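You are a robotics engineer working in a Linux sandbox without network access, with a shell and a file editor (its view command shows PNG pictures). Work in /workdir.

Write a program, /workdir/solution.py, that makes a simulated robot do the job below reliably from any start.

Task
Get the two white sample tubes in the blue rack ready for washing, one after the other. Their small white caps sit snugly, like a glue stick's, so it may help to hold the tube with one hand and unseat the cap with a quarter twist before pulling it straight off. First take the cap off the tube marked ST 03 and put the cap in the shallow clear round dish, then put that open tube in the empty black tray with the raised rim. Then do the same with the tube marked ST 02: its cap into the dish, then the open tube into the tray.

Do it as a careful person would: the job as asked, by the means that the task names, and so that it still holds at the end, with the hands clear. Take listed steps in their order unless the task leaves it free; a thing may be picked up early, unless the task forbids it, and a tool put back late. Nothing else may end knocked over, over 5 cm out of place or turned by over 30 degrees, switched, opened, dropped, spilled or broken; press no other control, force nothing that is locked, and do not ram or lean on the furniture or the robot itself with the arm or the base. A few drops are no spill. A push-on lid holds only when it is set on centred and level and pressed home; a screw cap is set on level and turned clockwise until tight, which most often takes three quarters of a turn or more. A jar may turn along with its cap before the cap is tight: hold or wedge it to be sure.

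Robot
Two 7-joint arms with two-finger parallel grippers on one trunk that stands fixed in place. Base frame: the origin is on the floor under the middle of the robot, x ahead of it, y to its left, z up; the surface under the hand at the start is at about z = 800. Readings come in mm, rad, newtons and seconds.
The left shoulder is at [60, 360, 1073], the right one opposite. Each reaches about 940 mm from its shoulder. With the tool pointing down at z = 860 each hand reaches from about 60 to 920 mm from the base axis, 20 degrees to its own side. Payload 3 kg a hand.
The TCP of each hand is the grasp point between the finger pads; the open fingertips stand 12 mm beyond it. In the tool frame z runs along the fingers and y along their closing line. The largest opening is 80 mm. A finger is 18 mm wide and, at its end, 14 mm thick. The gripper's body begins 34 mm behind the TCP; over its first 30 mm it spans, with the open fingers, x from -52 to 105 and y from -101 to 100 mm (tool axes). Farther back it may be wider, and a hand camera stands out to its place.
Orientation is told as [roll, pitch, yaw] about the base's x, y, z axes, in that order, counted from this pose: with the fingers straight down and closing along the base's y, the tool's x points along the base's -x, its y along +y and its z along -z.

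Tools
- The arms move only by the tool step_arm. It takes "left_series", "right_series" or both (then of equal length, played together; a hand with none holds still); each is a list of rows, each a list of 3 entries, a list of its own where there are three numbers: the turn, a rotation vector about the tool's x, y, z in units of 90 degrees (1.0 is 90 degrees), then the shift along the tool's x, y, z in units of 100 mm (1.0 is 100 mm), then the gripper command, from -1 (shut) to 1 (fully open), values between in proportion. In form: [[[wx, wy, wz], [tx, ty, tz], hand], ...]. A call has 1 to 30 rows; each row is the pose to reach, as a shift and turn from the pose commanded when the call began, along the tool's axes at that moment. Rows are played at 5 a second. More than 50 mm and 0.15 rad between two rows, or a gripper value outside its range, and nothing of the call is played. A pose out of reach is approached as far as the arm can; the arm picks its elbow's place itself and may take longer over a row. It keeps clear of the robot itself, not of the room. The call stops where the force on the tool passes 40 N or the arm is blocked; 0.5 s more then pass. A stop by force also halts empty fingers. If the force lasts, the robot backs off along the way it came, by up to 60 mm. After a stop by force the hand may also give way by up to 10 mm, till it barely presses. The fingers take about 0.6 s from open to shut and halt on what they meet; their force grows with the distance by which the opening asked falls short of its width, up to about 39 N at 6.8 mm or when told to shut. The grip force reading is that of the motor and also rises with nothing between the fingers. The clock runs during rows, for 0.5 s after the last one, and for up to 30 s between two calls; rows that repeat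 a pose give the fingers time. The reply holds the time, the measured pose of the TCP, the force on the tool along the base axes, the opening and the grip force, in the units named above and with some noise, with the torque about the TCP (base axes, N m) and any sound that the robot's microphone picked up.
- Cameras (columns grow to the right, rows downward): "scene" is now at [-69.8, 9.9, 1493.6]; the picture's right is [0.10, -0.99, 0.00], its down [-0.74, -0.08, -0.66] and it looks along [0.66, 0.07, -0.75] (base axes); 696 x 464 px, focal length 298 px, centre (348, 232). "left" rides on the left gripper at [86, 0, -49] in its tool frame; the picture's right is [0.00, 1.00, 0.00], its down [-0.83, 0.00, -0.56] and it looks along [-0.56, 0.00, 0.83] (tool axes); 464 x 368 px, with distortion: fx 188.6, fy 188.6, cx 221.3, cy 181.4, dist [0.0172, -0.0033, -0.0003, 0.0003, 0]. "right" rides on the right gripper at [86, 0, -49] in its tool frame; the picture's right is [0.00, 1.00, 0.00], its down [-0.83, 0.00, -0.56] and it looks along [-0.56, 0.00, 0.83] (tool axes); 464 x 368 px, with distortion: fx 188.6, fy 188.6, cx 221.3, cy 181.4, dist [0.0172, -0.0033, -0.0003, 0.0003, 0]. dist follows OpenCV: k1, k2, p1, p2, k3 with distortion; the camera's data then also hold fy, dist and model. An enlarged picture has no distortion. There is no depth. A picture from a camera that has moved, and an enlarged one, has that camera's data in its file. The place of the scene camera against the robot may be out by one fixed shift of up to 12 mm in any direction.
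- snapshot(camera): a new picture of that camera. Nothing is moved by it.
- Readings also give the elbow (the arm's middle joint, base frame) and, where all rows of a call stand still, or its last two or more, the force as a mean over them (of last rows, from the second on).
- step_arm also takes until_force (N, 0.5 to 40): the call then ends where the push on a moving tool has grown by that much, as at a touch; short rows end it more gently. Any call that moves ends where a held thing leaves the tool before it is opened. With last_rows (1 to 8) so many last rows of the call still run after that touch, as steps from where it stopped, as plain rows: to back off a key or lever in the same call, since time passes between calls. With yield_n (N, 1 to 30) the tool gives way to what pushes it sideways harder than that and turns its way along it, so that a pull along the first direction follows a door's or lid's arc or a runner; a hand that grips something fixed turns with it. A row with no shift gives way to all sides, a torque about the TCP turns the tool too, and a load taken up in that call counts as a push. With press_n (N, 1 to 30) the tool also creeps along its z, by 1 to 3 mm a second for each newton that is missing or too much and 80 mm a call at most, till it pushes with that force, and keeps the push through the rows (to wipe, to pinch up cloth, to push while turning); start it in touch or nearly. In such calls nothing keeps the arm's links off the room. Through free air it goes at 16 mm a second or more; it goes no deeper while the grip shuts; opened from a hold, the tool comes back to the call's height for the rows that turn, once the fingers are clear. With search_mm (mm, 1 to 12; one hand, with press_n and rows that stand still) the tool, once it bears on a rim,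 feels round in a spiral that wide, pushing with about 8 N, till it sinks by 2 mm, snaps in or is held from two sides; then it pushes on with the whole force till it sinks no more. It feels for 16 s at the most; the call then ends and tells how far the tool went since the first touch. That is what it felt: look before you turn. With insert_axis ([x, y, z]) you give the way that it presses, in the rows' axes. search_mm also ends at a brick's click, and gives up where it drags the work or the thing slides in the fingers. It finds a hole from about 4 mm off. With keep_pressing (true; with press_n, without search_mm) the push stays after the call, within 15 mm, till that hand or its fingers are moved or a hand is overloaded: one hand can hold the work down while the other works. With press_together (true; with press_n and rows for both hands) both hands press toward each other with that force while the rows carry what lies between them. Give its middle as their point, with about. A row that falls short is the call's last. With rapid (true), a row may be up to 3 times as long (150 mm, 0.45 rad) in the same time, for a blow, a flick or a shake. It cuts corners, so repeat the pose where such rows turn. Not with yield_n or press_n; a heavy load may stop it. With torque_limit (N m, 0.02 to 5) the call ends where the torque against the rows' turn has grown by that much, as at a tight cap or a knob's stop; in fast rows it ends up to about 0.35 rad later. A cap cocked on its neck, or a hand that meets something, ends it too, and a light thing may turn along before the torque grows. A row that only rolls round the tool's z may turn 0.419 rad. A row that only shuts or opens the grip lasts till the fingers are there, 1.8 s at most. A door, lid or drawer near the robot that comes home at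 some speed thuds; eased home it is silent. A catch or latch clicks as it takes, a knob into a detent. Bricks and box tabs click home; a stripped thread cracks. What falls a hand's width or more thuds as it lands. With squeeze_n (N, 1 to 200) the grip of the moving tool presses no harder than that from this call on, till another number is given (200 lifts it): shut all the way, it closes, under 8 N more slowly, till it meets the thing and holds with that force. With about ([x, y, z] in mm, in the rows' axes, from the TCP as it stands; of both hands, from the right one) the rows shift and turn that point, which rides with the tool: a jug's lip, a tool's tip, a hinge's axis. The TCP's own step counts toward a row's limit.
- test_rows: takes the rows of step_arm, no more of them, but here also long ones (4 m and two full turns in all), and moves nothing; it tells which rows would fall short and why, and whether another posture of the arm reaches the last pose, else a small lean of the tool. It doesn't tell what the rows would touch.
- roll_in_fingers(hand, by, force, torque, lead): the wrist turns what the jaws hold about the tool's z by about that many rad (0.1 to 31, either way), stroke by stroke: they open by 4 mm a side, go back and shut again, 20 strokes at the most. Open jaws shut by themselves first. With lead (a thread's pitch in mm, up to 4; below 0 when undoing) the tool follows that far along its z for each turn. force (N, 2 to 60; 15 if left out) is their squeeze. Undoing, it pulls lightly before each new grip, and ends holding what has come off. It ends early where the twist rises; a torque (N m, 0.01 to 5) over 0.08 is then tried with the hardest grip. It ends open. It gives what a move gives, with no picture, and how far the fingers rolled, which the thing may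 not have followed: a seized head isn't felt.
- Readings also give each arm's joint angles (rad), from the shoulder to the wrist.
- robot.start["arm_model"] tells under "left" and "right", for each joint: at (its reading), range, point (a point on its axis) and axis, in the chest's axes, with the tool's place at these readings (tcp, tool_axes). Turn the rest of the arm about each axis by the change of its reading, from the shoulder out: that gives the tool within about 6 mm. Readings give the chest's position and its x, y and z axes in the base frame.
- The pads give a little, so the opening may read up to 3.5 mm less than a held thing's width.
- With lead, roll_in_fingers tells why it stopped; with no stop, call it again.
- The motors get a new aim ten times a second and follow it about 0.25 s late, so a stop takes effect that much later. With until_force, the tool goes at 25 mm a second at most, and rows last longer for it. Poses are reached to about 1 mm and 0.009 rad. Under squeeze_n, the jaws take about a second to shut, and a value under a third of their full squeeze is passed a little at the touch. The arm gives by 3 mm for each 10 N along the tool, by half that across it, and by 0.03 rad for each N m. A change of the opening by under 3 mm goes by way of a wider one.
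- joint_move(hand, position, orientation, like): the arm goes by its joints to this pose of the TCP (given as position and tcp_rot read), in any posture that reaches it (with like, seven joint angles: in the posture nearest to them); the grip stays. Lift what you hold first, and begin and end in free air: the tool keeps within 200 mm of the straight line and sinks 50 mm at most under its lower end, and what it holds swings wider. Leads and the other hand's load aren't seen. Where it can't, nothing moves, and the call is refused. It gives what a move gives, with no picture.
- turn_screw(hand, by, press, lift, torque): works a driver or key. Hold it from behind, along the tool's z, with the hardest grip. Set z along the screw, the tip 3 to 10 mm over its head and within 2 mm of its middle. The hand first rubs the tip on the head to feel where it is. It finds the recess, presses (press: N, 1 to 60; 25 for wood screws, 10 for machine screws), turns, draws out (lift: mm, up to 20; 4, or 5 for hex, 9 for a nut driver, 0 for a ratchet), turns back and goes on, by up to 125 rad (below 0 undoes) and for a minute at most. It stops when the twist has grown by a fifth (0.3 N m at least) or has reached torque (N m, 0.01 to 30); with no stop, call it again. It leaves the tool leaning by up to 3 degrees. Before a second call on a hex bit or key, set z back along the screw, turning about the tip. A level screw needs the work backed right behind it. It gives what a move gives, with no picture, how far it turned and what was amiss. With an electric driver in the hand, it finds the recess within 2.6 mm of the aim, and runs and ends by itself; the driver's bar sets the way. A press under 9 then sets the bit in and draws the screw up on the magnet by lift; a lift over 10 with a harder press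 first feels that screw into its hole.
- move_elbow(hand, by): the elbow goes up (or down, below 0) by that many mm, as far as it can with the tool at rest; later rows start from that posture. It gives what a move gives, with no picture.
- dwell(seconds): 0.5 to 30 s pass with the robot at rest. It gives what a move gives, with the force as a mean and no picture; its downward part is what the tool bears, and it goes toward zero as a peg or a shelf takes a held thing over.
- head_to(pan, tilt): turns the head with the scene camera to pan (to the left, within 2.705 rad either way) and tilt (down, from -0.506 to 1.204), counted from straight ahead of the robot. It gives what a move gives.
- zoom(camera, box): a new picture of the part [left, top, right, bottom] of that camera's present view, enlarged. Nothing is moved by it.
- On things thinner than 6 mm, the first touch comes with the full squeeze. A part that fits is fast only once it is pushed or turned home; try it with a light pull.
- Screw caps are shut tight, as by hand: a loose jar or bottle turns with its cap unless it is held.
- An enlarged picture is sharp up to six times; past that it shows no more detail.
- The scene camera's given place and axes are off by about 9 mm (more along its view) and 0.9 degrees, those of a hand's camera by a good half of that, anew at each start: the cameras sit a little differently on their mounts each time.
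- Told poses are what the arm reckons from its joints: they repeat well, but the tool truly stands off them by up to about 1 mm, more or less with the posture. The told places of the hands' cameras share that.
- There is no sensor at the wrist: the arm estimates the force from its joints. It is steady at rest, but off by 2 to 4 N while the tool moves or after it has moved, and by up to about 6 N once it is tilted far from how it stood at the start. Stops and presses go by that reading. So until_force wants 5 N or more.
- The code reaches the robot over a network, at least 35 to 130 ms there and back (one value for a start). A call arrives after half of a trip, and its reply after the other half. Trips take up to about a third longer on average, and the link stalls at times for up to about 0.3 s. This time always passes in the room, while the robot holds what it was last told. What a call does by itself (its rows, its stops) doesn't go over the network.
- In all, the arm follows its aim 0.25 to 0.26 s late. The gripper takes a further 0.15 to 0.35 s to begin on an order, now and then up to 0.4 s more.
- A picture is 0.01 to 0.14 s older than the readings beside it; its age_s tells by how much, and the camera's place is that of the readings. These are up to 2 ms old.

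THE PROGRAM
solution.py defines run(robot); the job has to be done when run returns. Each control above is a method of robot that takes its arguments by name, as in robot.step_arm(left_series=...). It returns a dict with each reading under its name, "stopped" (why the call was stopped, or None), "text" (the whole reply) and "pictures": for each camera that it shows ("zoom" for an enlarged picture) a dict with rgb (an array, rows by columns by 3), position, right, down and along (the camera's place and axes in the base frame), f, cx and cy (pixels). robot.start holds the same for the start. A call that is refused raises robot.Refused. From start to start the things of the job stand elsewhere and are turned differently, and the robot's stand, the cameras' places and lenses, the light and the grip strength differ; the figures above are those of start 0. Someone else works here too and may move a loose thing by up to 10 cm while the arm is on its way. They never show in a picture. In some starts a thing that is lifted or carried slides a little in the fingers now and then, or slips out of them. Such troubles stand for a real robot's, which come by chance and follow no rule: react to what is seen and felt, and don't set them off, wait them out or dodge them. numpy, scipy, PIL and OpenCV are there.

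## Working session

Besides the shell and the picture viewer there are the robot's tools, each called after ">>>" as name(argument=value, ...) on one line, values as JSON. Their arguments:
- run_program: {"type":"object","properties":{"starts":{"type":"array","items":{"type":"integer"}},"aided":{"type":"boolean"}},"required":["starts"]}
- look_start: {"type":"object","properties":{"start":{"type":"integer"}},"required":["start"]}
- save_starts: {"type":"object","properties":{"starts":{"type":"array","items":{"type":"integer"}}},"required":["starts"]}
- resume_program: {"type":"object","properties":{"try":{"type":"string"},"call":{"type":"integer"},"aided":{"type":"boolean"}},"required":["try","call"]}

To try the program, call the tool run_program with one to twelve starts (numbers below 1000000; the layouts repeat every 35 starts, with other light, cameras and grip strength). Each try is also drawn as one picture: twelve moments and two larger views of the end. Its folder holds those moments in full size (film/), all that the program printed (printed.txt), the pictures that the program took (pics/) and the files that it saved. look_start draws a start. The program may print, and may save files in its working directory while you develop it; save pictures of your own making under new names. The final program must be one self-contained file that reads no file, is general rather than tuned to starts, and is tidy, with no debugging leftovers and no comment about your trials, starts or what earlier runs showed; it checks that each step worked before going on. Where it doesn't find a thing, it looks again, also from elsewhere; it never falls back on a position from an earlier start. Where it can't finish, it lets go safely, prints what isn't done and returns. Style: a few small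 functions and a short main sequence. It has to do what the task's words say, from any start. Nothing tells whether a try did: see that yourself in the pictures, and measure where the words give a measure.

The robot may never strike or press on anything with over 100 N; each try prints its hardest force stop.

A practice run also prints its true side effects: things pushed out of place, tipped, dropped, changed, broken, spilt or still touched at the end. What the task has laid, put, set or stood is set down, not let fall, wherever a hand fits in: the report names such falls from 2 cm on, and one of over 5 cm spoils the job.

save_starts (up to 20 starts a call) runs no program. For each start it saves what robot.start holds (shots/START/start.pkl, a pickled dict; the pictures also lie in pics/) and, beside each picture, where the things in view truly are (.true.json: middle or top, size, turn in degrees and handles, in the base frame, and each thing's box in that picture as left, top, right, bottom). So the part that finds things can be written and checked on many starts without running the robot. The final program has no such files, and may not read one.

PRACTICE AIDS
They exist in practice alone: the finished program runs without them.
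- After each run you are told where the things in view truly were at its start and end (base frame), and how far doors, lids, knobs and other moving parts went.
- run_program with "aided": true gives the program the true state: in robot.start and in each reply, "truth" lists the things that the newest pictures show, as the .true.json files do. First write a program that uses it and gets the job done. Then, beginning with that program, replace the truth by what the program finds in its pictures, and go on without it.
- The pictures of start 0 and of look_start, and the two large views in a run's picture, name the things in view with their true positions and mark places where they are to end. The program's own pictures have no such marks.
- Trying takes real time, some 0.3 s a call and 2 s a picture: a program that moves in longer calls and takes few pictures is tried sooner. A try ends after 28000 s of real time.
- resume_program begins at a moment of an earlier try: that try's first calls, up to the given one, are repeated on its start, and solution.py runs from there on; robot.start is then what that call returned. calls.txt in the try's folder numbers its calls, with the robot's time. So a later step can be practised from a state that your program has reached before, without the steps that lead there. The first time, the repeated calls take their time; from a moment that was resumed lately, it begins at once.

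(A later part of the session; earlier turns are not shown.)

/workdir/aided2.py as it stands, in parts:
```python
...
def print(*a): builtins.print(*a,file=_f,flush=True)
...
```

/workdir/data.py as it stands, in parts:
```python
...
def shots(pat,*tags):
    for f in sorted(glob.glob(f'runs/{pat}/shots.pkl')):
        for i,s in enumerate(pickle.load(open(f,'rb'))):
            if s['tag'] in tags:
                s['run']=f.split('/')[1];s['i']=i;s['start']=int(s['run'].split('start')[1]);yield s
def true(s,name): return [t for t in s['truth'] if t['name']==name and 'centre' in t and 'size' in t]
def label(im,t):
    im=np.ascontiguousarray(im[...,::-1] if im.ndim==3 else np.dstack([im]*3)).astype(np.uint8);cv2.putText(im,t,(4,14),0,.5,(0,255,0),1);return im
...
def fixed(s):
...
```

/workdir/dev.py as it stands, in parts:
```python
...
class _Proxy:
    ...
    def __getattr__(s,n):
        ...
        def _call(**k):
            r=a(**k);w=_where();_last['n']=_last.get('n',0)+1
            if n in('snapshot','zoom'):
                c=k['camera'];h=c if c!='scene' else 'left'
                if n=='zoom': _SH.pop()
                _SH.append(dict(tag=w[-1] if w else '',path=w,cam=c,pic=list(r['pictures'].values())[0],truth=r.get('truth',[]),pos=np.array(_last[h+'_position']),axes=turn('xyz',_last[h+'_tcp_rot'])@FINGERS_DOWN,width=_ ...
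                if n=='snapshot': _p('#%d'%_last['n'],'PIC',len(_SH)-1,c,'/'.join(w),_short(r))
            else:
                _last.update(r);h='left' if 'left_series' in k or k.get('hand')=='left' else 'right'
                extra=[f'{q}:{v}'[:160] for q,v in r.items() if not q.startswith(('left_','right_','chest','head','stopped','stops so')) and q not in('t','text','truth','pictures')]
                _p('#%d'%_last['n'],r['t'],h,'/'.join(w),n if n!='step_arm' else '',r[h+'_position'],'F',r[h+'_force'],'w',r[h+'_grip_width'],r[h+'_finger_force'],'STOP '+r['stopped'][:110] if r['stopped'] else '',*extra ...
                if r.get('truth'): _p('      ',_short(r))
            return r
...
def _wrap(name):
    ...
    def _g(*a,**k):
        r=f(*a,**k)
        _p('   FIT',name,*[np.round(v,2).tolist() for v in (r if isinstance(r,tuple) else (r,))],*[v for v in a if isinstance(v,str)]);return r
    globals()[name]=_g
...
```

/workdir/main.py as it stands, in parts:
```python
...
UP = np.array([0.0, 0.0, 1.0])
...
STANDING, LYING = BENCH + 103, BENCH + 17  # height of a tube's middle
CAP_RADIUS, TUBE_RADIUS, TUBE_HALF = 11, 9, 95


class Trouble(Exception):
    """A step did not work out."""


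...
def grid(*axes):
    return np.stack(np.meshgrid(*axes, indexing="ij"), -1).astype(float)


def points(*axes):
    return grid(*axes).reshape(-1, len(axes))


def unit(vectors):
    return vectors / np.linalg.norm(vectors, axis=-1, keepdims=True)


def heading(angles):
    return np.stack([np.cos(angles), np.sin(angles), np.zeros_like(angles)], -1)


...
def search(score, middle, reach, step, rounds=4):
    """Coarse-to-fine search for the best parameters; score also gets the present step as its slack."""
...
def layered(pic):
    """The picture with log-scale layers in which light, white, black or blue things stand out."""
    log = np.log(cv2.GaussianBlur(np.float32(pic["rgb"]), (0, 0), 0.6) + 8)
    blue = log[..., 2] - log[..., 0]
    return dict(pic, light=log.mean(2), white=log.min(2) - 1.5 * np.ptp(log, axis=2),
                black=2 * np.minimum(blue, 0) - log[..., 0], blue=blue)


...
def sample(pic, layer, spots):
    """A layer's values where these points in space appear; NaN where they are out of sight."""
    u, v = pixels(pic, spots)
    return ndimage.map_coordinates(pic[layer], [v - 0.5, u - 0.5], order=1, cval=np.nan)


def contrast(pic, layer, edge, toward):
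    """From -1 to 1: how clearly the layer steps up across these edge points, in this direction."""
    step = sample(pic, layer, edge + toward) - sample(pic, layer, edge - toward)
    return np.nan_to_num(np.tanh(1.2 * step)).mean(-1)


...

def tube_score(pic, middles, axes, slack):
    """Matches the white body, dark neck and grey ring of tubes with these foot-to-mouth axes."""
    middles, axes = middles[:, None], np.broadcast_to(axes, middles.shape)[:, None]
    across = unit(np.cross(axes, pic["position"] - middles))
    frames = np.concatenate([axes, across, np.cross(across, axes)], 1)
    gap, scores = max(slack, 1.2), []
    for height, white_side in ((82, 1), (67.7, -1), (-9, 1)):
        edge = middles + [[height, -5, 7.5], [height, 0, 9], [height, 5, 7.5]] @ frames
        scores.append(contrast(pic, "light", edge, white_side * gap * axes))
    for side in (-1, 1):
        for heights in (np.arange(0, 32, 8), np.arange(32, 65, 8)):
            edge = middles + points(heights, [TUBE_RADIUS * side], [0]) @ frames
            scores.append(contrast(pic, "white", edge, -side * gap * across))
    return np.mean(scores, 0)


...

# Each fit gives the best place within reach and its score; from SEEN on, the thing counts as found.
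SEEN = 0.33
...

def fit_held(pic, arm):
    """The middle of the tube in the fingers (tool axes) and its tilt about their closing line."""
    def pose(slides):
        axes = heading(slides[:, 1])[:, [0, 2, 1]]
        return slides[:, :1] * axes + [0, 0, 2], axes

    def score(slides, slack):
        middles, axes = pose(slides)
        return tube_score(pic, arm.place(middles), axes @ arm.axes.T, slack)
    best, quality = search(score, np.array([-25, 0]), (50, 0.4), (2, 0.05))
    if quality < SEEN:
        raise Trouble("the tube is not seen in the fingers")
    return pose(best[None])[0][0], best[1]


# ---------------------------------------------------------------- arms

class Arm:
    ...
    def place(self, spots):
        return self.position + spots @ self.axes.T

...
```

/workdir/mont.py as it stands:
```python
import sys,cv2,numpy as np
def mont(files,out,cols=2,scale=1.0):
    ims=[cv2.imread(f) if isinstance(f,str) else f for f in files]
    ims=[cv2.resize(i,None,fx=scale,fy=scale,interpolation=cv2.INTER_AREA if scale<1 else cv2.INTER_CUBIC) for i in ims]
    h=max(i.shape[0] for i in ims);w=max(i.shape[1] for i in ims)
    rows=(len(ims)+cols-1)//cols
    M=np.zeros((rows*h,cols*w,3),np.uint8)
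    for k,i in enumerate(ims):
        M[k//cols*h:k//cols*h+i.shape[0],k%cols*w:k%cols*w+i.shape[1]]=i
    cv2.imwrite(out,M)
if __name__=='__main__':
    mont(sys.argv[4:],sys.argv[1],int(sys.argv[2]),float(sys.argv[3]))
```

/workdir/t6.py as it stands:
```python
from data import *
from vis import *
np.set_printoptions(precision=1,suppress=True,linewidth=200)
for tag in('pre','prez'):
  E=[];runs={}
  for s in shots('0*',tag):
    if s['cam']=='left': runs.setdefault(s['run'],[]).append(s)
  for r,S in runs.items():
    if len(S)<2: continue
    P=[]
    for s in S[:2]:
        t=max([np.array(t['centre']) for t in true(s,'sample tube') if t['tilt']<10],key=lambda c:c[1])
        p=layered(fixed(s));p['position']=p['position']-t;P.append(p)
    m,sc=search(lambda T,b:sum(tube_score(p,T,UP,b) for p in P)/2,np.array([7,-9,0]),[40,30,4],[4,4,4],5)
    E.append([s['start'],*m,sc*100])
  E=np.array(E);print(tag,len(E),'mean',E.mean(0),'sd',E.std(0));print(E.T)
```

```bash
cd /workdir && grep -v "^       " runs/019_start40/log.txt | cut -c1-190 | sed -n 1,175p
```

```text
#1 PIC 0 left prepare/calibrate tube[684,-214,903]/-105/0 dish[693,-343,807]/-116/0 tube[684,-148,903]/-80/0 cap[684,-214,995]/-105/0 cap[684,-148,995]/-80/0 tray[498,-14,812]/9/0 rack[680,-
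   CAL left [-6.25  6.75  2.  ]
#3 PIC 1 right prepare/calibrate tube[684,-214,903]/-105/0 dish[693,-343,807]/-116/0 tube[684,-148,903]/-80/0 cap[684,-214,995]/-105/0 cap[684,-148,995]/-80/0 tray[498,-14,812]/9/0 rack[680,
   CAL right [-3.25 -2.   -3.  ]
#5 1.8 right prepare head_to [546.1, -359.6, 1145.1] F [0.0, -0.3, -0.1] w 80.1 0.1 
#6 2.7 right park/rise  [546.1, -359.6, 1145.1] F [0.1, -0.3, -0.2] w 80.1 0.1  right joints allow a turn about the tool's z of:[2.094, -3.665]
#7 3.9 right park  [480.2, -399.9, 1219.3] F [-0.3, -0.2, -1.5] w 80.1 0.1  right joints allow a turn about the tool's z of:[2.269, -4.712]
#8 4.8 left park/park_left/rise  [564.1, 62.4, 1204.3] F [1.3, 0.5, -0.9] w 80.1 0.0  left joints allow a turn about the tool's z of:[4.189, -1.396]
#9 8.4 left park/park_left/jump joint_move [469.8, 400.2, 1179.9] F [-0.2, 0.3, 0.4] w 80.1 0.1 
#10 9.6 right survey head_to [479.8, -399.7, 1219.8] F [1.0, -1.3, -0.9] w 80.1 0.1 
#11 PIC 2 scene survey tube[684,-214,903]/-105/0 dish[693,-343,807]/-116/0 tube[684,-148,903]/-80/0 cap[684,-214,995]/-105/0 cap[684,-148,995]/-80/0
   FIT fit_dish [332.5, -552.81, 814.0] 0.12999999523162842
#13 PIC 3 scene survey tube[684,-214,903]/-105/0 dish[693,-343,807]/-116/0 tube[684,-148,903]/-80/0 cap[684,-214,995]/-105/0 cap[684,-148,995]/-80/0
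   FIT fit_dish [300.94, -204.06, 814.0] 0.23000000417232513
#15 PIC 4 scene survey tube[684,-214,903]/-105/0 dish[693,-343,807]/-116/0 tube[684,-148,903]/-80/0 cap[684,-214,995]/-105/0 cap[684,-148,995]/-80/0
   FIT fit_dish [573.75, 144.69, 814.0] 0.14000000059604645
#17 PIC 5 scene survey tube[684,-214,903]/-105/0 dish[693,-343,807]/-116/0 tube[684,-148,903]/-80/0 cap[684,-214,995]/-105/0 cap[684,-148,995]/-80/0
   FIT fit_dish [327.19, 506.88, 814.0] 0.23000000417232513
#19 PIC 6 scene survey tube[684,-214,903]/-105/0 dish[693,-343,807]/-116/0 tube[684,-148,903]/-80/0 cap[684,-214,995]/-105/0 cap[684,-148,995]/-80/0
   FIT fit_dish [715.0, -351.88, 814.0] 0.8799999952316284
#21 PIC 7 scene survey tube[684,-214,903]/-105/0 dish[693,-343,807]/-116/0 tube[684,-148,903]/-80/0 cap[684,-214,995]/-105/0 cap[684,-148,995]/-80/0
   FIT fit_dish [689.06, -151.56, 814.0] 0.23000000417232513
#23 PIC 8 scene survey tube[684,-214,903]/-105/0 dish[693,-343,807]/-116/0 tube[684,-148,903]/-80/0 cap[684,-214,995]/-105/0 cap[684,-148,995]/-80/0
   FIT fit_dish [765.0, 110.0, 814.0] 0.2800000011920929
#25 PIC 9 scene survey tube[684,-214,903]/-105/0 dish[693,-343,807]/-116/0 tube[684,-148,903]/-80/0 cap[684,-214,995]/-105/0 cap[684,-148,995]/-80/0
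   FIT fit_dish [790.31, 385.94, 814.0] 0.23000000417232513
#27 14.8 right uncap/find_tube/survey head_to [479.8, -399.7, 1219.8] F [1.6, -1.3, -0.6] w 80.1 0.0 
#28 PIC 10 scene uncap/find_tube/survey tube[684,-214,903]/-105/0 dish[693,-343,807]/-116/0 tube[684,-148,903]/-80/0 cap[684,-214,995]/-105/0 cap[684,-148,995]/-80/0
   FIT fit_rack [328.5, -558.5, 1.57] 0.10000000149011612
   FIT fit_rack [493.5, -40.0, -1.41] 0.15000000596046448
   FIT fit_rack [571.5, 60.0, 0.12] 0.1599999964237213
   FIT fit_rack [318.0, 562.0, -1.64] 0.10000000149011612
   FIT fit_rack [631.0, -282.5, 0.78] 0.14000000059604645
   FIT fit_rack [703.0, -122.5, -1.58] 0.49000000953674316
   FIT fit_rack [718.0, 21.0, 1.55] 0.18000000715255737
   FIT fit_rack [590.5, 496.0, 1.57] 0.07000000029802322
#29 18.8 left uncap/find_tube/jump joint_move [533.0, -62.8, 1009.9] F [-0.5, 1.8, -0.7] w 80.1 0.0 
#30 20.2 left uncap/find_tube/fingers  [533.1, -62.5, 1009.9] F [-0.4, 0.9, -0.7] w 50.1 0.0  left joints allow a turn about the tool's z of:[2.618, -2.967]
#31 22.0 left uncap/find_tube  [577.9, -62.6, 919.4] F [-2.6, 1.8, -3.5] w 50.1 0.1  left joints allow a turn about the tool's z of:[3.316, -2.967]
#32 PIC 11 left uncap/find_tube tube[684,-214,903]/-105/0 dish[693,-343,807]/-116/0 tube[684,-148,903]/-80/0 tray[498,-14,812]/9/0 cap[684,-148,995]/-80/0 rack[680,-115,819]/-90/0 cap[684,-2
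#34 23.5 left uncap/find_tube  [577.4, -182.3, 920.6] F [-2.8, 3.1, -2.0] w 50.1 0.1  left joints allow a turn about the tool's z of:[2.967, -2.793]
#35 PIC 12 left uncap/find_tube tube[684,-214,903]/-105/0 dish[693,-343,807]/-116/0 tube[684,-148,903]/-80/0 cap[684,-214,995]/-105/0 cap[684,-148,995]/-80/0 rack[680,-115,819]/-90/0 tray[49
   FIT fit_standing [736.53, -43.26, 899.25] 0.07999999821186066
   FIT fit_standing [732.09, -73.25, 905.5] 0.12999999523162842
   FIT fit_standing [682.41, -149.5, 903.5] 0.550000011920929
   FIT fit_standing [682.97, -215.24, 903.75] 0.5299999713897705
   FIT digit_score 0.8100000023841858 2
   FIT digit_score 0.8100000023841858 2
   FIT digit_score 0.4099999964237213 3
   FIT digit_score 0.38999998569488525 3
   FIT digit_score 0.6299999952316284 2
   FIT digit_score 0.5899999737739563 2
   FIT digit_score 0.6499999761581421 3
   FIT digit_score 0.6600000262260437 3
#37 25.1 left uncap/find_tube  [613.0, -215.3, 919.7] F [-2.7, 1.2, -2.0] w 50.1 0.1  left joints allow a turn about the tool's z of:[2.967, -2.793]
#38 PIC 13 left uncap/find_tube tube[684,-214,903]/-105/0 dish[693,-343,807]/-116/0 tube[684,-148,903]/-80/0 cap[684,-214,995]/-105/0 cap[684,-148,995]/-80/0 rack[680,-115,819]/-90/0 tray[49
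   FIT fit_standing [683.47, -215.49, 903.5] 0.5099999904632568
#40 27.5 left uncap/grip_tube  [679.8, -215.3, 891.9] F [-2.2, 0.5, -1.4] w 50.1 0.1  left joints allow a turn about the tool's z of:[2.793, -2.967]
#41 29.1 left uncap/grip_tube/fingers  [679.9, -215.1, 892.0] F [-1.6, 1.2, -1.0] w 19.2 31.7  left joints allow a turn about the tool's z of:[2.793, -2.967]
#42 30.6 right uncap/twist_off/fingers  [479.8, -399.5, 1219.9] F [1.0, -0.5, -0.2] w 50.1 0.1  right joints allow a turn about the tool's z of:[2.269, -4.712]
#43 32.6 right uncap/twist_off  [684.0, -264.7, 1130.3] F [-0.3, -1.4, -1.2] w 50.1 0.0  right joints allow a turn about the tool's z of:[2.269, -3.491]
#44 33.9 right uncap/twist_off  [683.9, -217.1, 1050.8] F [-0.7, -1.6, -0.7] w 50.1 0.1  right joints allow a turn about the tool's z of:[2.094, -3.84]
#45 35.7 right uncap/twist_off  [683.1, -215.4, 987.4] F [0.0, -0.7, -0.1] w 50.1 0.1  right joints allow a turn about the tool's z of:[2.094, -4.014]
#46 37.3 right uncap/twist_off/fingers  [683.1, -215.6, 987.6] F [0.6, -1.8, -0.1] w 23.4 30.6  right joints allow a turn about the tool's z of:[2.094, -4.014]
#47 41.3 right uncap/twist_off  [682.6, -215.7, 988.5] F [-1.9, -0.4, 2.7] w 22.2 31.1  right joints allow a turn about the tool's z of:[4.014, -2.443]
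#48 43.9 right uncap/twist_off  [682.8, -215.6, 1000.3] F [1.6, -2.1, -22.7] w 22.2 30.9  right joints allow a turn about the tool's z of:[3.84, -2.443]
#49 45.2 right uncap/twist_off  [682.7, -215.5, 1001.2] F [1.5, -1.8, -24.8] w 22.2 31.2  right joints allow a turn about the tool's z of:[3.84, -2.443]
#50 46.4 right uncap/twist_off  [682.7, -216.0, 1003.9] F [1.8, -2.6, -26.5] w 22.2 31.0  right joints allow a turn about the tool's z of:[3.84, -2.443]
#51 47.6 right uncap/twist_off  [682.4, -215.9, 1005.0] F [1.4, -3.5, -29.1] w 22.2 31.2  right joints allow a turn about the tool's z of:[3.84, -2.443]
#52 49.0 right uncap/twist_off  [682.8, -214.9, 1019.7] F [0.9, -0.4, -1.2] w 21.9 30.9  right joints allow a turn about the tool's z of:[3.84, -2.443] heard:pop
#53 50.1 right uncap/twist_off/rise  [682.6, -215.3, 1069.2] F [1.5, 0.5, -0.2] w 21.9 31.2  right joints allow a turn about the tool's z of:[3.84, -1.92]
#54 51.5 left uncap/fingers  [680.0, -215.6, 891.7] F [-2.6, 0.2, -1.4] w 50.1 0.1  left joints allow a turn about the tool's z of:[2.793, -2.967]
#55 53.2 left put_cap/park_left/leave_rack  [578.8, -215.1, 912.1] F [-1.1, -0.3, -0.8] w 50.1 0.0  left joints allow a turn about the tool's z of:[2.967, -2.793]
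#56 55.0 left put_cap/park_left/leave_rack  [532.1, -63.2, 1009.3] F [-1.2, 0.2, -1.7] w 50.1 0.1  left joints allow a turn about the tool's z of:[2.618, -2.967]
#57 58.0 left put_cap/park_left/jump joint_move [470.1, 399.9, 1179.7] F [0.6, 1.2, -1.2] w 50.1 0.1 
#58 58.9 right put_cap/over_dish/rise  [682.9, -214.9, 1070.1] F [2.6, -0.9, -2.2] w 21.9 30.8  right joints allow a turn about the tool's z of:[3.84, -1.92]
#59 64.1 right put_cap/over_dish  [715.0, -352.1, 1070.7] F [0.5, 0.7, -1.0] w 21.6 31.3  right joints allow a turn about the tool's z of:[1.396, -4.538]
#60 PIC 14 right put_cap/over_dish tube[684,-216,903]/-96/0 dish[693,-343,807]/-116/0 tube[686,-150,903]/-80/0 cap[717,-354,1077]/-175/6 cap[686,-150,995]/-80/0 rack[681,-118,819]/-90/0
   FIT fit_dish [690.31, -340.0, 814.0] 0.8100000023841858
#62 68.0 right put_cap/over_dish  [681.9, -349.9, 1069.3] F [0.7, 0.0, -1.1] w 21.6 31.5  right joints allow a turn about the tool's z of:[2.967, -2.793]
#63 70.1 right put_cap/over_dish  [682.4, -349.3, 900.5] F [0.4, -0.2, -0.5] w 21.6 30.5  right joints allow a turn about the tool's z of:[3.491, -3.316]
#64 PIC 15 right put_cap/over_dish tube[684,-216,903]/-96/0 dish[693,-343,807]/-116/0 tube[686,-150,903]/-80/0 cap[684,-348,907]/-83/5 cap[686,-150,995]/-80/0 rack[681,-118,819]/-90/0
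   FIT fit_dish [690.81, -344.81, 814.0] 0.6399999856948853
#65 73.1 right put_cap  [682.5, -355.1, 844.9] F [0.5, 0.5, 0.4] w 21.6 31.2  right joints allow a turn about the tool's z of:[3.491, -3.316]
#66 75.5 right put_cap  [683.2, -354.8, 817.2] F [-0.9, 0.5, -0.3] w 21.6 31.3  right joints allow a turn about the tool's z of:[3.491, -3.316]
#67 PIC 16 right put_cap/release_cap tube[684,-216,903]/-96/0 dish[693,-343,807]/-116/0 tube[686,-150,903]/-80/0 cap[685,-353,824]/-84/5 rack[681,-118,819]/-90/0 cap[686,-150,995]/-80/0
#69 77.8 right put_cap/release_cap/fingers  [683.2, -354.9, 817.4] F [-0.3, 0.0, -0.1] w 30.6 0.1  right joints allow a turn about the tool's z of:[3.491, -3.316]
#70 PIC 17 right put_cap/release_cap tube[684,-216,903]/-96/0 dish[693,-343,807]/-116/0 tube[686,-150,903]/-80/0 cap[683,-352,813]/-84/0 rack[681,-118,819]/-90/0 cap[686,-150,995]/-80/0
#72 79.0 right put_cap/release_cap/rise  [683.2, -355.0, 825.5] F [1.2, -0.1, -1.8] w 30.6 0.1  right joints allow a turn about the tool's z of:[3.491, -3.316]
#73 PIC 18 right put_cap/release_cap tube[684,-216,903]/-96/0 dish[693,-343,807]/-116/0 tube[686,-150,903]/-80/0 cap[683,-352,813]/-84/0 rack[681,-118,819]/-90/0 cap[686,-150,995]/-80/0
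#75 81.3 right put_cap/rise  [682.6, -355.2, 1069.7] F [0.3, 0.0, -1.5] w 30.6 0.1  right joints allow a turn about the tool's z of:[2.967, -2.793]
#76 PIC 19 right put_cap tube[684,-216,903]/-96/0 dish[693,-343,807]/-116/0 tube[686,-150,903]/-80/0 cap[686,-150,995]/-80/0 cap[683,-352,813]/-84/0 rack[681,-118,819]/-90/0
   FIT fit_dish [689.06, -346.38, 814.0] 0.8199999928474426
#78 82.5 right put_tube/park/rise  [683.0, -355.0, 1069.2] F [-0.5, 0.0, -0.9] w 30.6 0.0  right joints allow a turn about the tool's z of:[2.967, -2.793]
#79 85.5 right put_tube/park  [480.5, -400.5, 1220.1] F [1.6, 0.6, -1.2] w 30.6 0.1  right joints allow a turn about the tool's z of:[3.316, -4.538]
#80 86.6 right put_tube/survey head_to [480.5, -400.5, 1220.2] F [1.3, -0.2, -0.8] w 30.6 0.1 
#81 PIC 20 scene put_tube/survey tube[684,-216,903]/-96/0 dish[693,-343,807]/-116/0 tube[686,-150,903]/-80/0 cap[686,-150,995]/-80/0
   FIT fit_tray [305.0, -291.25, 0.77] 0.23999999463558197
   FIT fit_tray [513.75, -16.25, -1.42] 0.7599999904632568
   FIT fit_tray [513.75, -16.25, -1.42] 0.7599999904632568
   FIT fit_tray [350.0, 537.5, 1.55] 0.20999999344348907
   FIT fit_tray [741.25, -298.75, -0.38] 0.20000000298023224
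   FIT fit_tray [656.25, -105.0, -1.6] 0.3700000047683716
   FIT fit_tray [657.5, -5.0, -1.57] 0.30000001192092896
   FIT fit_tray [743.75, 417.5, 0.01] 0.18000000715255737
#82 89.2 right lift_tube/find_tube/survey head_to [480.5, -400.5, 1220.1] F [1.6, -0.5, -0.8] w 30.6 0.0 
#83 PIC 21 scene lift_tube/find_tube/survey tube[684,-216,903]/-96/0 dish[693,-343,807]/-116/0 tube[686,-150,903]/-80/0 cap[686,-150,995]/-80/0
   FIT fit_rack [705.5, -126.0, 1.57] 0.4699999988079071
#84 92.6 left lift_tube/find_tube/jump joint_move [535.1, -66.7, 1010.6] F [-1.6, 0.9, -1.4] w 50.1 0.0 
#85 93.7 left lift_tube/find_tube/fingers  [535.5, -66.3, 1010.3] F [-1.3, 1.0, -1.0] w 50.1 0.1  left joints allow a turn about the tool's z of:[2.618, -2.967]
#86 95.3 left put_tube/lift_tube/find_tube  [580.7, -65.3, 920.5] F [-2.9, 0.3, -1.9] w 50.1 0.0  left joints allow a turn about the tool's z of:[3.316, -2.618]
#87 PIC 22 left put_tube/lift_tube/find_tube tube[684,-216,903]/-96/0 dish[693,-343,807]/-116/0 tube[686,-150,903]/-80/0 tray[498,-14,812]/9/0 cap[686,-150,995]/-80/0 rack[681,-118,819]/-90/
#89 97.0 left put_tube/lift_tube/find_tube  [579.8, -186.5, 919.3] F [-2.4, 0.5, -1.5] w 50.1 0.1  left joints allow a turn about the tool's z of:[2.967, -2.793]
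#90 PIC 23 left put_tube/lift_tube/find_tube tube[684,-216,903]/-96/0 dish[693,-343,807]/-116/0 tube[686,-150,903]/-80/0 cap[686,-150,995]/-80/0 rack[681,-118,819]/-90/0 cap[683,-352,813]/-8
   FIT fit_standing [682.3, -217.5, 903.75] 0.5299999713897705
   FIT fit_standing [684.43, -152.25, 903.5] 0.5799999833106995
   FIT fit_standing [679.57, -90.5, 904.25] 0.17000000178813934
   FIT fit_standing [703.2, -28.5, 900.5] 0.12999999523162842
   FIT digit_score 0.6000000238418579 2
   FIT digit_score 0.6399999856948853 2
   FIT digit_score 0.5600000023841858 3
   FIT digit_score 0.6600000262260437 3
#92 98.6 left put_tube/lift_tube/find_tube  [611.6, -217.7, 920.1] F [-1.1, 1.6, -1.2] w 50.1 0.0  left joints allow a turn about the tool's z of:[2.967, -2.793]
#93 PIC 24 left put_tube/lift_tube/find_tube tube[684,-216,903]/-96/0 dish[693,-343,807]/-116/0 tube[686,-150,903]/-80/0 cap[686,-150,995]/-80/0 rack[681,-118,819]/-90/0 cap[683,-352,813]/-8
   FIT fit_standing [681.8, -217.0, 903.75] 0.5099999904632568
#95 100.8 left put_tube/lift_tube/grip_tube  [678.7, -216.3, 912.4] F [-2.6, 0.7, -0.9] w 50.1 0.1  left joints allow a turn about the tool's z of:[2.967, -2.967]
#96 102.4 left lift_tube/grip_tube/fingers  [679.1, -216.3, 912.5] F [-2.2, 0.5, -1.1] w 17.7 31.2  left joints allow a turn about the tool's z of:[2.967, -2.967]
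#97 104.3 left put_tube/lift_tube  [678.7, -216.5, 992.4] F [-3.2, 0.9, -2.8] w 17.7 31.2  left joints allow a turn about the tool's z of:[2.793, -2.967]
#98 PIC 25 left put_tube/lift_tube tube[683,-216,984]/-99/0 dish[693,-343,807]/-116/0 tube[686,-150,903]/-80/0 cap[686,-150,995]/-80/0 rack[681,-118,819]/-90/0 cap[683,-352,813]/-84/0 tray[4
   FIT fit_held [-10.24, 0.0, 1.49] 0.05
#99 105.3 left put_tube/lift_tube/rise  [678.6, -216.7, 992.9] F [-3.0, 1.2, -2.7] w 17.4 30.6  left joints allow a turn about the tool's z of:[2.793, -2.967]
#100 106.9 left put_tube/lift_tube/leave_rack  [581.0, -216.7, 1012.1] F [-1.1, -0.5, -1.3] w 17.4 30.8  left joints allow a turn about the tool's z of:[2.793, -2.793]
#101 108.6 left put_tube/lift_tube/leave_rack  [535.0, -66.0, 1010.3] F [-1.9, -0.7, -1.7] w 17.4 30.8  left joints allow a turn about the tool's z of:[2.618, -2.967]
#102 111.7 left over_tray/swing_over/jump joint_move [510.4, 8.0, 1040.5] F [0.5, 0.6, -1.2] w 17.4 30.7 
#103 112.7 left put_tube/over_tray  [509.7, 9.0, 999.6] F [-0.6, 0.6, 0.7] w 17.4 30.7  left joints allow a turn about the tool's z of:[2.967, -2.793]
#104 PIC 26 left put_tube/over_tray/look_past_tube tube[511,0,995]/9/90 dish[693,-343,807]/-116/0 tube[686,-150,903]/-80/0 tray[498,-14,812]/9/0 cap[686,-150,995]/-80/0 rack[681,-118,819]/-9
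   FIT fit_tray [496.25, -13.75, -1.43] 0.5699999928474426
#105 114.2 left put_tube/over_tray  [493.0, 11.4, 919.6] F [-0.4, 0.0, -0.3] w 17.4 30.5  left joints allow a turn about the tool's z of:[2.967, -2.967]
#106 PIC 27 left put_tube/over_tray/look_past_tube tube[494,2,916]/8/90 dish[693,-343,807]/-116/0 tube[686,-150,903]/-80/0 tray[498,-14,812]/9/0 rack[681,-118,819]/-90/0 cap[686,-150,995]/-8
   FIT fit_tray [496.25, -12.5, -1.42] 0.5899999737739563
   FIT fit_held [-58.24, 0.0, 15.33] -0.23
#107 115.6 left put_tube  [453.7, 41.8, 865.7] F [0.4, 1.5, -1.9] w 17.1 30.7  left joints allow a turn about the tool's z of:[3.665, -3.316]
#108 118.1 left put_tube  [455.5, 42.1, 846.3] F [0.2, 0.8, -1.3] w 17.1 31.3 STOP stopped in row 9 (left hand): the force on the tool changed by as much as was asked; the commanded pose now
TROUBLE the tube met something over the tray
#109 119.8 left park/park_left/rise  [454.5, 42.0, 1039.5] F [0.0, -0.5, -2.5] w 17.1 30.7  left joints allow a turn about the tool's z of:[2.793, -2.967]
#110 122.3 left park/park_left/jump joint_move [470.0, 398.9, 1179.9] F [0.1, -0.1, -1.0] w 17.1 30.9 
#111 123.4 right put_tube/survey head_to [480.2, -400.6, 1220.3] F [0.2, 0.0, -1.3] w 30.6 0.0 
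#112 PIC 28 scene put_tube/survey tube[471,390,1176]/3/87 dish[693,-343,807]/-116/0 tube[686,-150,903]/-80/0 cap[686,-150,995]/-80/0
   FIT fit_tray [513.75, -16.25, -1.42] 0.7699999809265137
#113 126.6 left over_tray/swing_over/jump joint_move [509.8, 8.6, 1040.8] F [0.2, -0.4, -1.7] w 17.1 31.3 
#114 127.8 left put_tube/over_tray  [510.2, 8.3, 999.6] F [-1.1, -0.2, -0.7] w 17.1 31.3  left joints allow a turn about the tool's z of:[2.967, -2.793]
#115 PIC 29 left put_tube/over_tray/look_past_tube tube[511,-1,995]/8/87 dish[693,-343,807]/-116/0 tube[686,-150,903]/-80/0 tray[498,-14,812]/9/0 cap[686,-150,995]/-80/0 rack[681,-118,819]/-
   FIT fit_tray [496.25, -13.75, -1.42] 0.6000000238418579
#116 130.2 left put_tube/over_tray  [492.3, 11.2, 919.1] F [-0.5, 0.3, 0.3] w 17.1 31.4  left joints allow a turn about the tool's z of:[3.491, -2.967]
#117 PIC 30 left put_tube/over_tray/look_past_tube tube[494,2,915]/8/87 dish[693,-343,807]/-116/0 tube[686,-150,903]/-80/0 tray[498,-14,812]/9/0 rack[681,-118,819]/-90/0 cap[686,-150,995]/-8
   FIT fit_tray [497.5, -13.75, -1.42] 0.6499999761581421
   FIT fit_held [-38.66, 0.0, 7.1] -0.13
#118 131.5 left put_tube  [459.8, 19.6, 862.2] F [1.6, -0.3, -0.5] w 17.1 30.3  left joints allow a turn about the tool's z of:[3.665, -3.665]
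#119 134.0 left put_tube  [459.3, 20.3, 842.8] F [-1.3, -0.4, -2.2] w 17.1 31.2 STOP stopped in row 9 (left hand): the force on the tool changed by as much as was asked; the commanded pose n
TROUBLE the tube met something over the tray
#120 135.7 left park/park_left/rise  [459.2, 20.6, 1040.3] F [0.2, 0.2, -1.4] w 17.1 30.9  left joints allow a turn about the tool's z of:[2.793, -2.967]
#121 138.2 left park/park_left/jump joint_move [470.6, 399.0, 1179.6] F [-0.1, -0.3, -1.0] w 17.1 31.0 
#122 139.3 right put_tube/survey head_to [480.2, -400.6, 1220.3] F [-0.2, -0.6, -1.1] w 30.6 0.0 
#123 PIC 31 scene put_tube/survey tube[471,390,1174]/-1/78 dish[693,-343,807]/-116/0 tube[686,-150,903]/-80/0 cap[686,-150,995]/-80/0
   FIT fit_tray [513.75, -16.25, -1.42] 0.7699999809265137
#124 142.5 left over_tray/swing_over/jump joint_move [510.4, 8.9, 1040.4] F [-0.2, -0.1, -0.8] w 17.1 30.9 
#125 143.7 left put_tube/over_tray  [509.4, 8.8, 1000.1] F [0.2, 0.0, 0.1] w 17.1 31.1  left joints allow a turn about the tool's z of:[2.967, -2.793]
#126 PIC 32 left put_tube/over_tray/look_past_tube tube[511,0,995]/4/78 dish[693,-343,807]/-116/0 tube[686,-150,903]/-80/0 tray[498,-14,812]/9/0 cap[686,-150,995]/-80/0 rack[681,-118,819]/-9
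   FIT fit_tray [496.25, -15.0, -1.39] 0.5
#127 145.2 left put_tube/over_tray  [491.4, 9.6, 919.7] F [-0.2, -0.1, -0.5] w 17.1 31.1  left joints allow a turn about the tool's z of:[3.491, -3.491]
#128 PIC 33 left put_tube/over_tray/look_past_tube tube[493,0,915]/5/78 dish[693,-343,807]/-116/0 tube[686,-150,903]/-80/0 tray[498,-14,812]/9/0 rack[681,-118,819]/-90/0 cap[686,-150,995]/-8
   FIT fit_tray [497.5, -12.5, -1.42] 0.6499999761581421
TROUBLE the tube is not seen in the fingers
CRASH Traceback (most recent call last):
  File "solution.py", line 629, in run
```

```bash
cd /workdir && sed -i "s/'stopped','stops so'/'stopped','stops so','left joints','right joints'/; s/np.round(v,2).tolist()/np.round(np.float64(v),2).tolist()/" dev.py && cat >> data.py <<'E'
def fixed2(s):
    import main
    if 'shift' not in s: return main.layered(fixed(s))
    p=dict(s['pic'])
    if s['shift'] is not None: p['position']=p['position']+s['axes']@s['shift']
    return main.layered(p)
def load(run): 
    S=pickle.load(open(f'runs/{run}/shots.pkl','rb'));return S
E
python - <<'E'
from data import *
S=load('019_start40')
ims=[label(S[i]['pic']['rgb'],str(i)) for i in(11,12,13,25,27,33)]
print([i.shape for i in ims])
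mont([i[:368,:464] for i in ims],'v/a.png',3,1)
E
```

```text
[(374, 464, 3), (374, 464, 3), (374, 464, 3), (368, 464, 3), (368, 464, 3), (368, 464, 3)]
```

View /workdir/v/a.png

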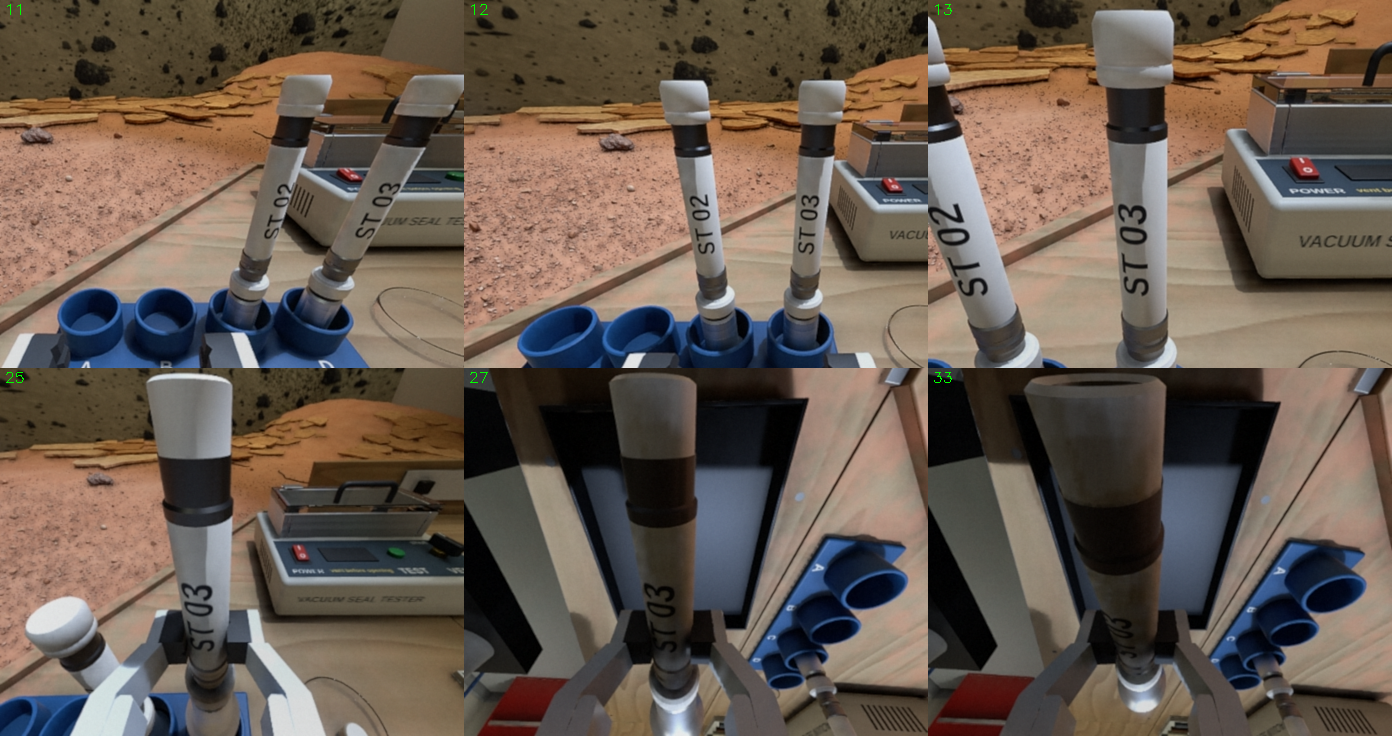

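```bash
cd /workdir && python - <<'E'
s=open('main.py').read()
a=s.index("def tube_score");b=s.index("# Each fit gives")
s=s[:a]+'''def tube_frames(pic, middles, axes):
    """For each tube its axes: from foot to mouth, across the view, and toward the camera."""
    axes = np.broadcast_to(axes, middles.shape)
    across = unit(np.cross(axes, pic["position"] - middles))
    return np.stack([axes, across, np.cross(across, axes)], 1)


def neck_score(pic, middles, axes, slack):
    """Matches the dark neck between a tube's white body and its white mouth or cap."""
    frames, scores = tube_frames(pic, middles, axes), []
    for height, white_side in ((82, 1), (67.7, -1)):
        edge = middles[:, None] + [[height, -5, 7], [height, 0, 8.5], [height, 5, 7]] @ frames
        scores += [contrast(pic, "light", edge, white_side * gap * frames[:, :1]) for gap in (max(slack, 1), 7)]
    return np.mean(scores, 0)


def tube_score(pic, middles, axes, slack):
    """Matches the neck and the two sides of the white body."""
    frames, scores = tube_frames(pic, middles, axes), [neck_score(pic, middles, axes, slack)]
    for side in (-1, 1):
        edge = middles[:, None] + points(np.arange(0, 65, 8), [TUBE_RADIUS * side], [0]) @ frames
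        scores.append(contrast(pic, "white", edge, -side * max(slack, 1.2) * frames[:, 1:2]))
    return np.mean(scores, 0)


def digit_lead(pic, tube, digit):
    """By how much the last figure of a standing tube's label is more like this digit than the other."""
    angle, height = grid(np.arange(-1.2, 1.2, 0.25 / TUBE_RADIUS), np.arange(37, 53, 0.25)).transpose(2, 0, 1)
    x, y, _ = pic["position"] - tube
    surface = tube + TUBE_RADIUS * heading(np.arctan2(y, x) + angle) + height[..., None] * UP
    label = np.nan_to_num(sample(pic, "light", surface))
    ink, lead = np.float32(np.percentile(label, 90, axis=1, keepdims=True) - label), 0.0
    for name, stroke in DIGIT_STROKES.items():
        figure = cv2.polylines(np.zeros((46, 33), np.float32), [np.int32(stroke) + 3], False, 1.0, 4)
        lead += cv2.matchTemplate(ink, figure, cv2.TM_CCOEFF_NORMED).max() * (1 if name == digit else -1)
    return lead


'''+s[b:]
s=s.replace('''CAP_RADIUS, TUBE_RADIUS, TUBE_HALF = 11, 9, 95
''','''CAP_RADIUS, TUBE_RADIUS, TUBE_HALF = 11, 9, 95
DIGIT_STROKES = {
    "2": [(3, 9), (7, 3), (14, 2), (21, 4), (23, 11), (19, 19), (6, 30), (2, 38), (25, 38)],
    "3": [(3, 8), (7, 3), (14, 2), (21, 4), (22, 13), (11, 19), (23, 24), (23, 34), (14, 38), (6, 36), (2, 31)],
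}
''')
s=s.replace("return tube_score(pic, arm.place(middles), axes @ arm.axes.T, slack)","return neck_score(pic, arm.place(middles), axes @ arm.axes.T, slack)").replace("(50, 0.4), (2, 0.05)","(50, 0.25), (2, 0.05)")
open('main.py','w').write(s)
E
cat > t12.py <<'E'
from data import *
import main
from main import *
from types import SimpleNamespace as NS
np.set_printoptions(precision=2,suppress=True,linewidth=200)
main.SEEN=0
E=[]
for s in shots('0*','lifted','tray','tray low','lift_tube','look_past_tube'):
    if s['cam']!='left' or not true(s,'sample tube'):continue
    t=min([np.array(t['centre']) for t in true(s,'sample tube')],key=lambda c:np.linalg.norm(c-s['pos']));t=(t-s['pos'])@s['axes']
    if np.linalg.norm(t)>70: continue
    arm=NS(axes=s['axes'],place=lambda q:s['pos']+q@s['axes'].T);p=fixed2(s)
    m,tilt=fit_held(p,arm);sc=neck_score(p,arm.place(m[None]),arm.axes@[np.cos(tilt),0,np.sin(tilt)],0)[0]
    E.append([s['start'],t[0],m[0]-t[0],tilt,sc])
E=np.array(E);print(len(E),'held mean',E.mean(0),'sd',E.std(0),'min',E.min(0),'max',E.max(0));print(E[(abs(E[:,2])>4)|(E[:,4]<.4)])
R=[]
for s in shots('0*','prez','find_tube'):
    if s['cam']!='left':continue
    p=fixed2(s)
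    T=sorted([np.array(t['centre']) for t in true(s,'sample tube') if t['tilt']<10],key=lambda c:-c[1])
    for t,d in zip(T,'23'):
        m,sc=search(lambda T,b:tube_score(p,T,UP,b),t,[0,8,4],[4,4,4]);R.append([int(d),digit_lead(p,m,d),sc])
R=np.array(R)
for d in(2,3): print(d,np.sort(R[R[:,0]==d,1]))
print(np.sort(R[:,2]))
E
python t12.py; sed -i 's/^from vis import \*/from main import */' t6.py; python t6.py | tail -6;  grep -A1 -E "release_cap/fingers|[0-9] right put_cap  " runs/019_start35/log.txt | grep -oE "^#.*|dish[^ ]*|cap\[[^ ]*" | cut -c1-110 | tr '\n' ' ' | sed 's/#/\n#/g'; grep fit_dish runs/019_start35/log.txt | tail -6
```

```text
67 held mean [ 16.18 -14.5    0.69  -0.03   0.87] sd [12.42 11.12  4.91  0.12  0.06] min [  0.   -49.05 -14.94  -0.24   0.66] max [40.   -1.58 11.31  0.37  0.96]
[[  0.   -28.71  11.31  -0.2    0.73]
 [  0.   -28.21 -11.94   0.26   0.71]
 [  0.   -28.81 -12.11   0.31   0.66]
 [ 14.   -40.3  -11.48   0.34   0.82]
 [ 14.   -40.62 -12.3    0.06   0.86]
 [ 14.   -40.29 -14.94   0.14   0.8 ]
 [ 14.   -28.    10.89  -0.21   0.79]
 [ 14.   -33.09 -11.16   0.31   0.93]
 [ 14.   -33.39 -11.85   0.37   0.93]
 [ 17.   -10.82   4.36  -0.11   0.93]
 [  3.   -19.11  -4.07   0.07   0.82]
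 [  5.    -8.7    4.97  -0.11   0.87]
 [  5.    -9.8    5.57  -0.11   0.87]]
2 [-0.04 -0.04 -0.03 -0.02  0.08  0.09  0.24  0.24  0.27  0.28  0.28  0.29  0.29  0.3   0.3   0.3   0.31  0.31  0.31  0.31  0.31  0.32  0.32  0.32  0.32  0.32  0.32  0.32  0.33  0.33  0.33  0.34  0.34
  0.34  0.36  0.38  0.38]
3 [0.05 0.14 0.17 0.17 0.18 0.2  0.21 0.21 0.21 0.22 0.23 0.23 0.24 0.25 0.25 0.25 0.26 0.26 0.26 0.26 0.26 0.29]
[0.38 0.39 0.42 0.42 0.42 0.43 0.43 0.43 0.45 0.45 0.45 0.45 0.46 0.47 0.47 0.48 0.49 0.49 0.49 0.49 0.5  0.51 0.52 0.53 0.53 0.54 0.54 0.54 0.55 0.55 0.55 0.55 0.56 0.57 0.58 0.58 0.58 0.6  0.61
 0.61 0.62 0.63 0.63 0.63 0.64 0.65 0.65 0.66 0.66 0.66 0.66 0.66 0.67 0.68 0.69 0.7  0.72 0.72 0.73]
prez 9 mean [11.  -1.9 -1.1  0.5 49.8] sd [7.2 2.2 1.4 1.  8.1]
[[ 0.  14.  14.  17.  19.  21.   3.   5.   6. ]
 [-3.5  0.  -3.5 -2.2 -4.  -2.5 -4.  -0.2  3. ]
 [-4.2  0.  -1.2  0.8 -0.5 -1.  -2.  -0.2 -1.8]
 [ 0.8  0.   0.   0.   3.   1.2  0.2  0.  -0.8]
 [42.8 56.2 52.9 68.8 44.  48.8 47.1 46.5 41.3]]

#67 68.1 right put_cap  [515.4, -447.3, 845.2] F [0.5, -1.1, -0.9] w 21.4 37.7  right joints allow a turn abou dish[529,-448,807]/149/0 cap[520,-448,852]/-135/6 cap[687,-102,995]/-80/0 
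#68 70.7 right put_cap  [515.5, -446.9, 817.4] F [0.6, -0.5, 1.6] w 21.4 38.1  right joints allow a turn about dish[529,-448,807]/149/0 cap[521,-447,825]/-135/6 
#71 72.1 right put_cap/release_cap/fingers  [515.5, -446.9, 817.5] F [1.4, 0.0, 0.6] w 31.5 0.0  right joints  dish[529,-448,807]/149/0 cap[523,-445,817]/-142/32 cap[687,-102,995]/-80/0 
#155 169.7 right put_cap  [548.7, -447.6, 844.1] F [-0.4, -1.5, -0.8] w 21.8 37.8  right joints allow a turn a dish[529,-448,807]/149/0 cap[551,-448,851]/-93/6 cap[521,-439,812]/-135/0 
#156 172.1 right put_cap  [547.6, -447.6, 818.3] F [1.3, -0.3, -1.5] w 21.7 37.7  right joints allow a turn ab dish[529,-448,807]/149/0 cap[549,-448,825]/-93/6 cap[521,-439,812]/-135/0 
#159 173.6 right put_cap/release_cap/fingers  [547.5, -447.5, 818.3] F [1.6, -0.4, -1.9] w 30.7 0.2  right joi dish[533,-449,807]/144/0 cap[552,-446,812]/-98/0 cap[526,-438,812]/-140/0    FIT fit_dish [530.0, -445.62, 814.0] 0.8700000047683716
   FIT fit_dish [529.25, -446.69, 814.0] 0.9300000071525574
   FIT fit_dish [529.0, -445.75, 814.0] 0.8999999761581421
   FIT fit_dish [529.69, -445.62, 814.0] 0.8899999856948853
   FIT fit_dish [529.88, -447.0, 814.0] 0.8799999952316284
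   FIT fit_dish [533.5, -446.38, 814.0] 0.8700000047683716
```

```bash
cd /workdir && python - <<'E'
from data import *
ims=[label(s['pic']['rgb'],s['run']+' '+str(s['i'])) for s in shots('019*','release_cap')]
mont(ims,'v/a.png',3,.7)
E
python - <<'E'
s=open('/workdir/main.py').read()
a=s.index("def fit_held");b=s.index("# ---------------------------------------------------------------- arms")
s=s[:a]+'''def fit_held(pic, arm):
    """The middle of the tube in the fingers, along the tool's axes."""
    def score(middles, slack):
        return neck_score(pic, arm.place(middles), arm.axes[:, 0], slack)
    return search(score, np.array([-25, 0, 3]), (40, 0, 0), (2, 1, 1))


'''+s[b:]
open('/workdir/main.py','w').write(s)
E
sed -i 's/m,tilt=fit_held(p,arm);sc=.*/m,sc=fit_held(p,arm);tilt=0/' t12.py; python t12.py | head -12
```

```text
67 held mean [ 16.18 -14.5   -1.8    0.     0.8 ] sd [12.42 11.12  3.47  0.    0.09] min [  0.   -49.05 -15.32   0.     0.52] max [40.   -1.58  2.3   0.    0.96]
[[  0.   -28.21  -7.04   0.     0.68]
 [  0.    -1.98  -4.77   0.     0.72]
 [ 14.   -40.3   -5.2    0.     0.62]
 [ 14.   -40.62 -11.88   0.     0.8 ]
 [ 14.   -40.29 -12.46   0.     0.7 ]
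 [ 14.   -28.    -4.     0.     0.66]
 [ 14.   -33.09  -4.41   0.     0.8 ]
 [ 14.   -33.39  -5.11   0.     0.78]
 [ 40.    -8.93 -15.32   0.     0.52]
 [ 40.    -9.75 -14.5    0.     0.53]]
2 [-0.04 -0.04 -0.03 -0.02  0.08  0.09  0.24  0.24  0.27  0.28  0.28  0.29  0.29  0.3   0.3   0.3   0.31  0.31  0.31  0.31  0.31  0.32  0.32  0.32  0.32  0.32  0.32  0.32  0.33  0.33  0.33  0.34  0.34
```

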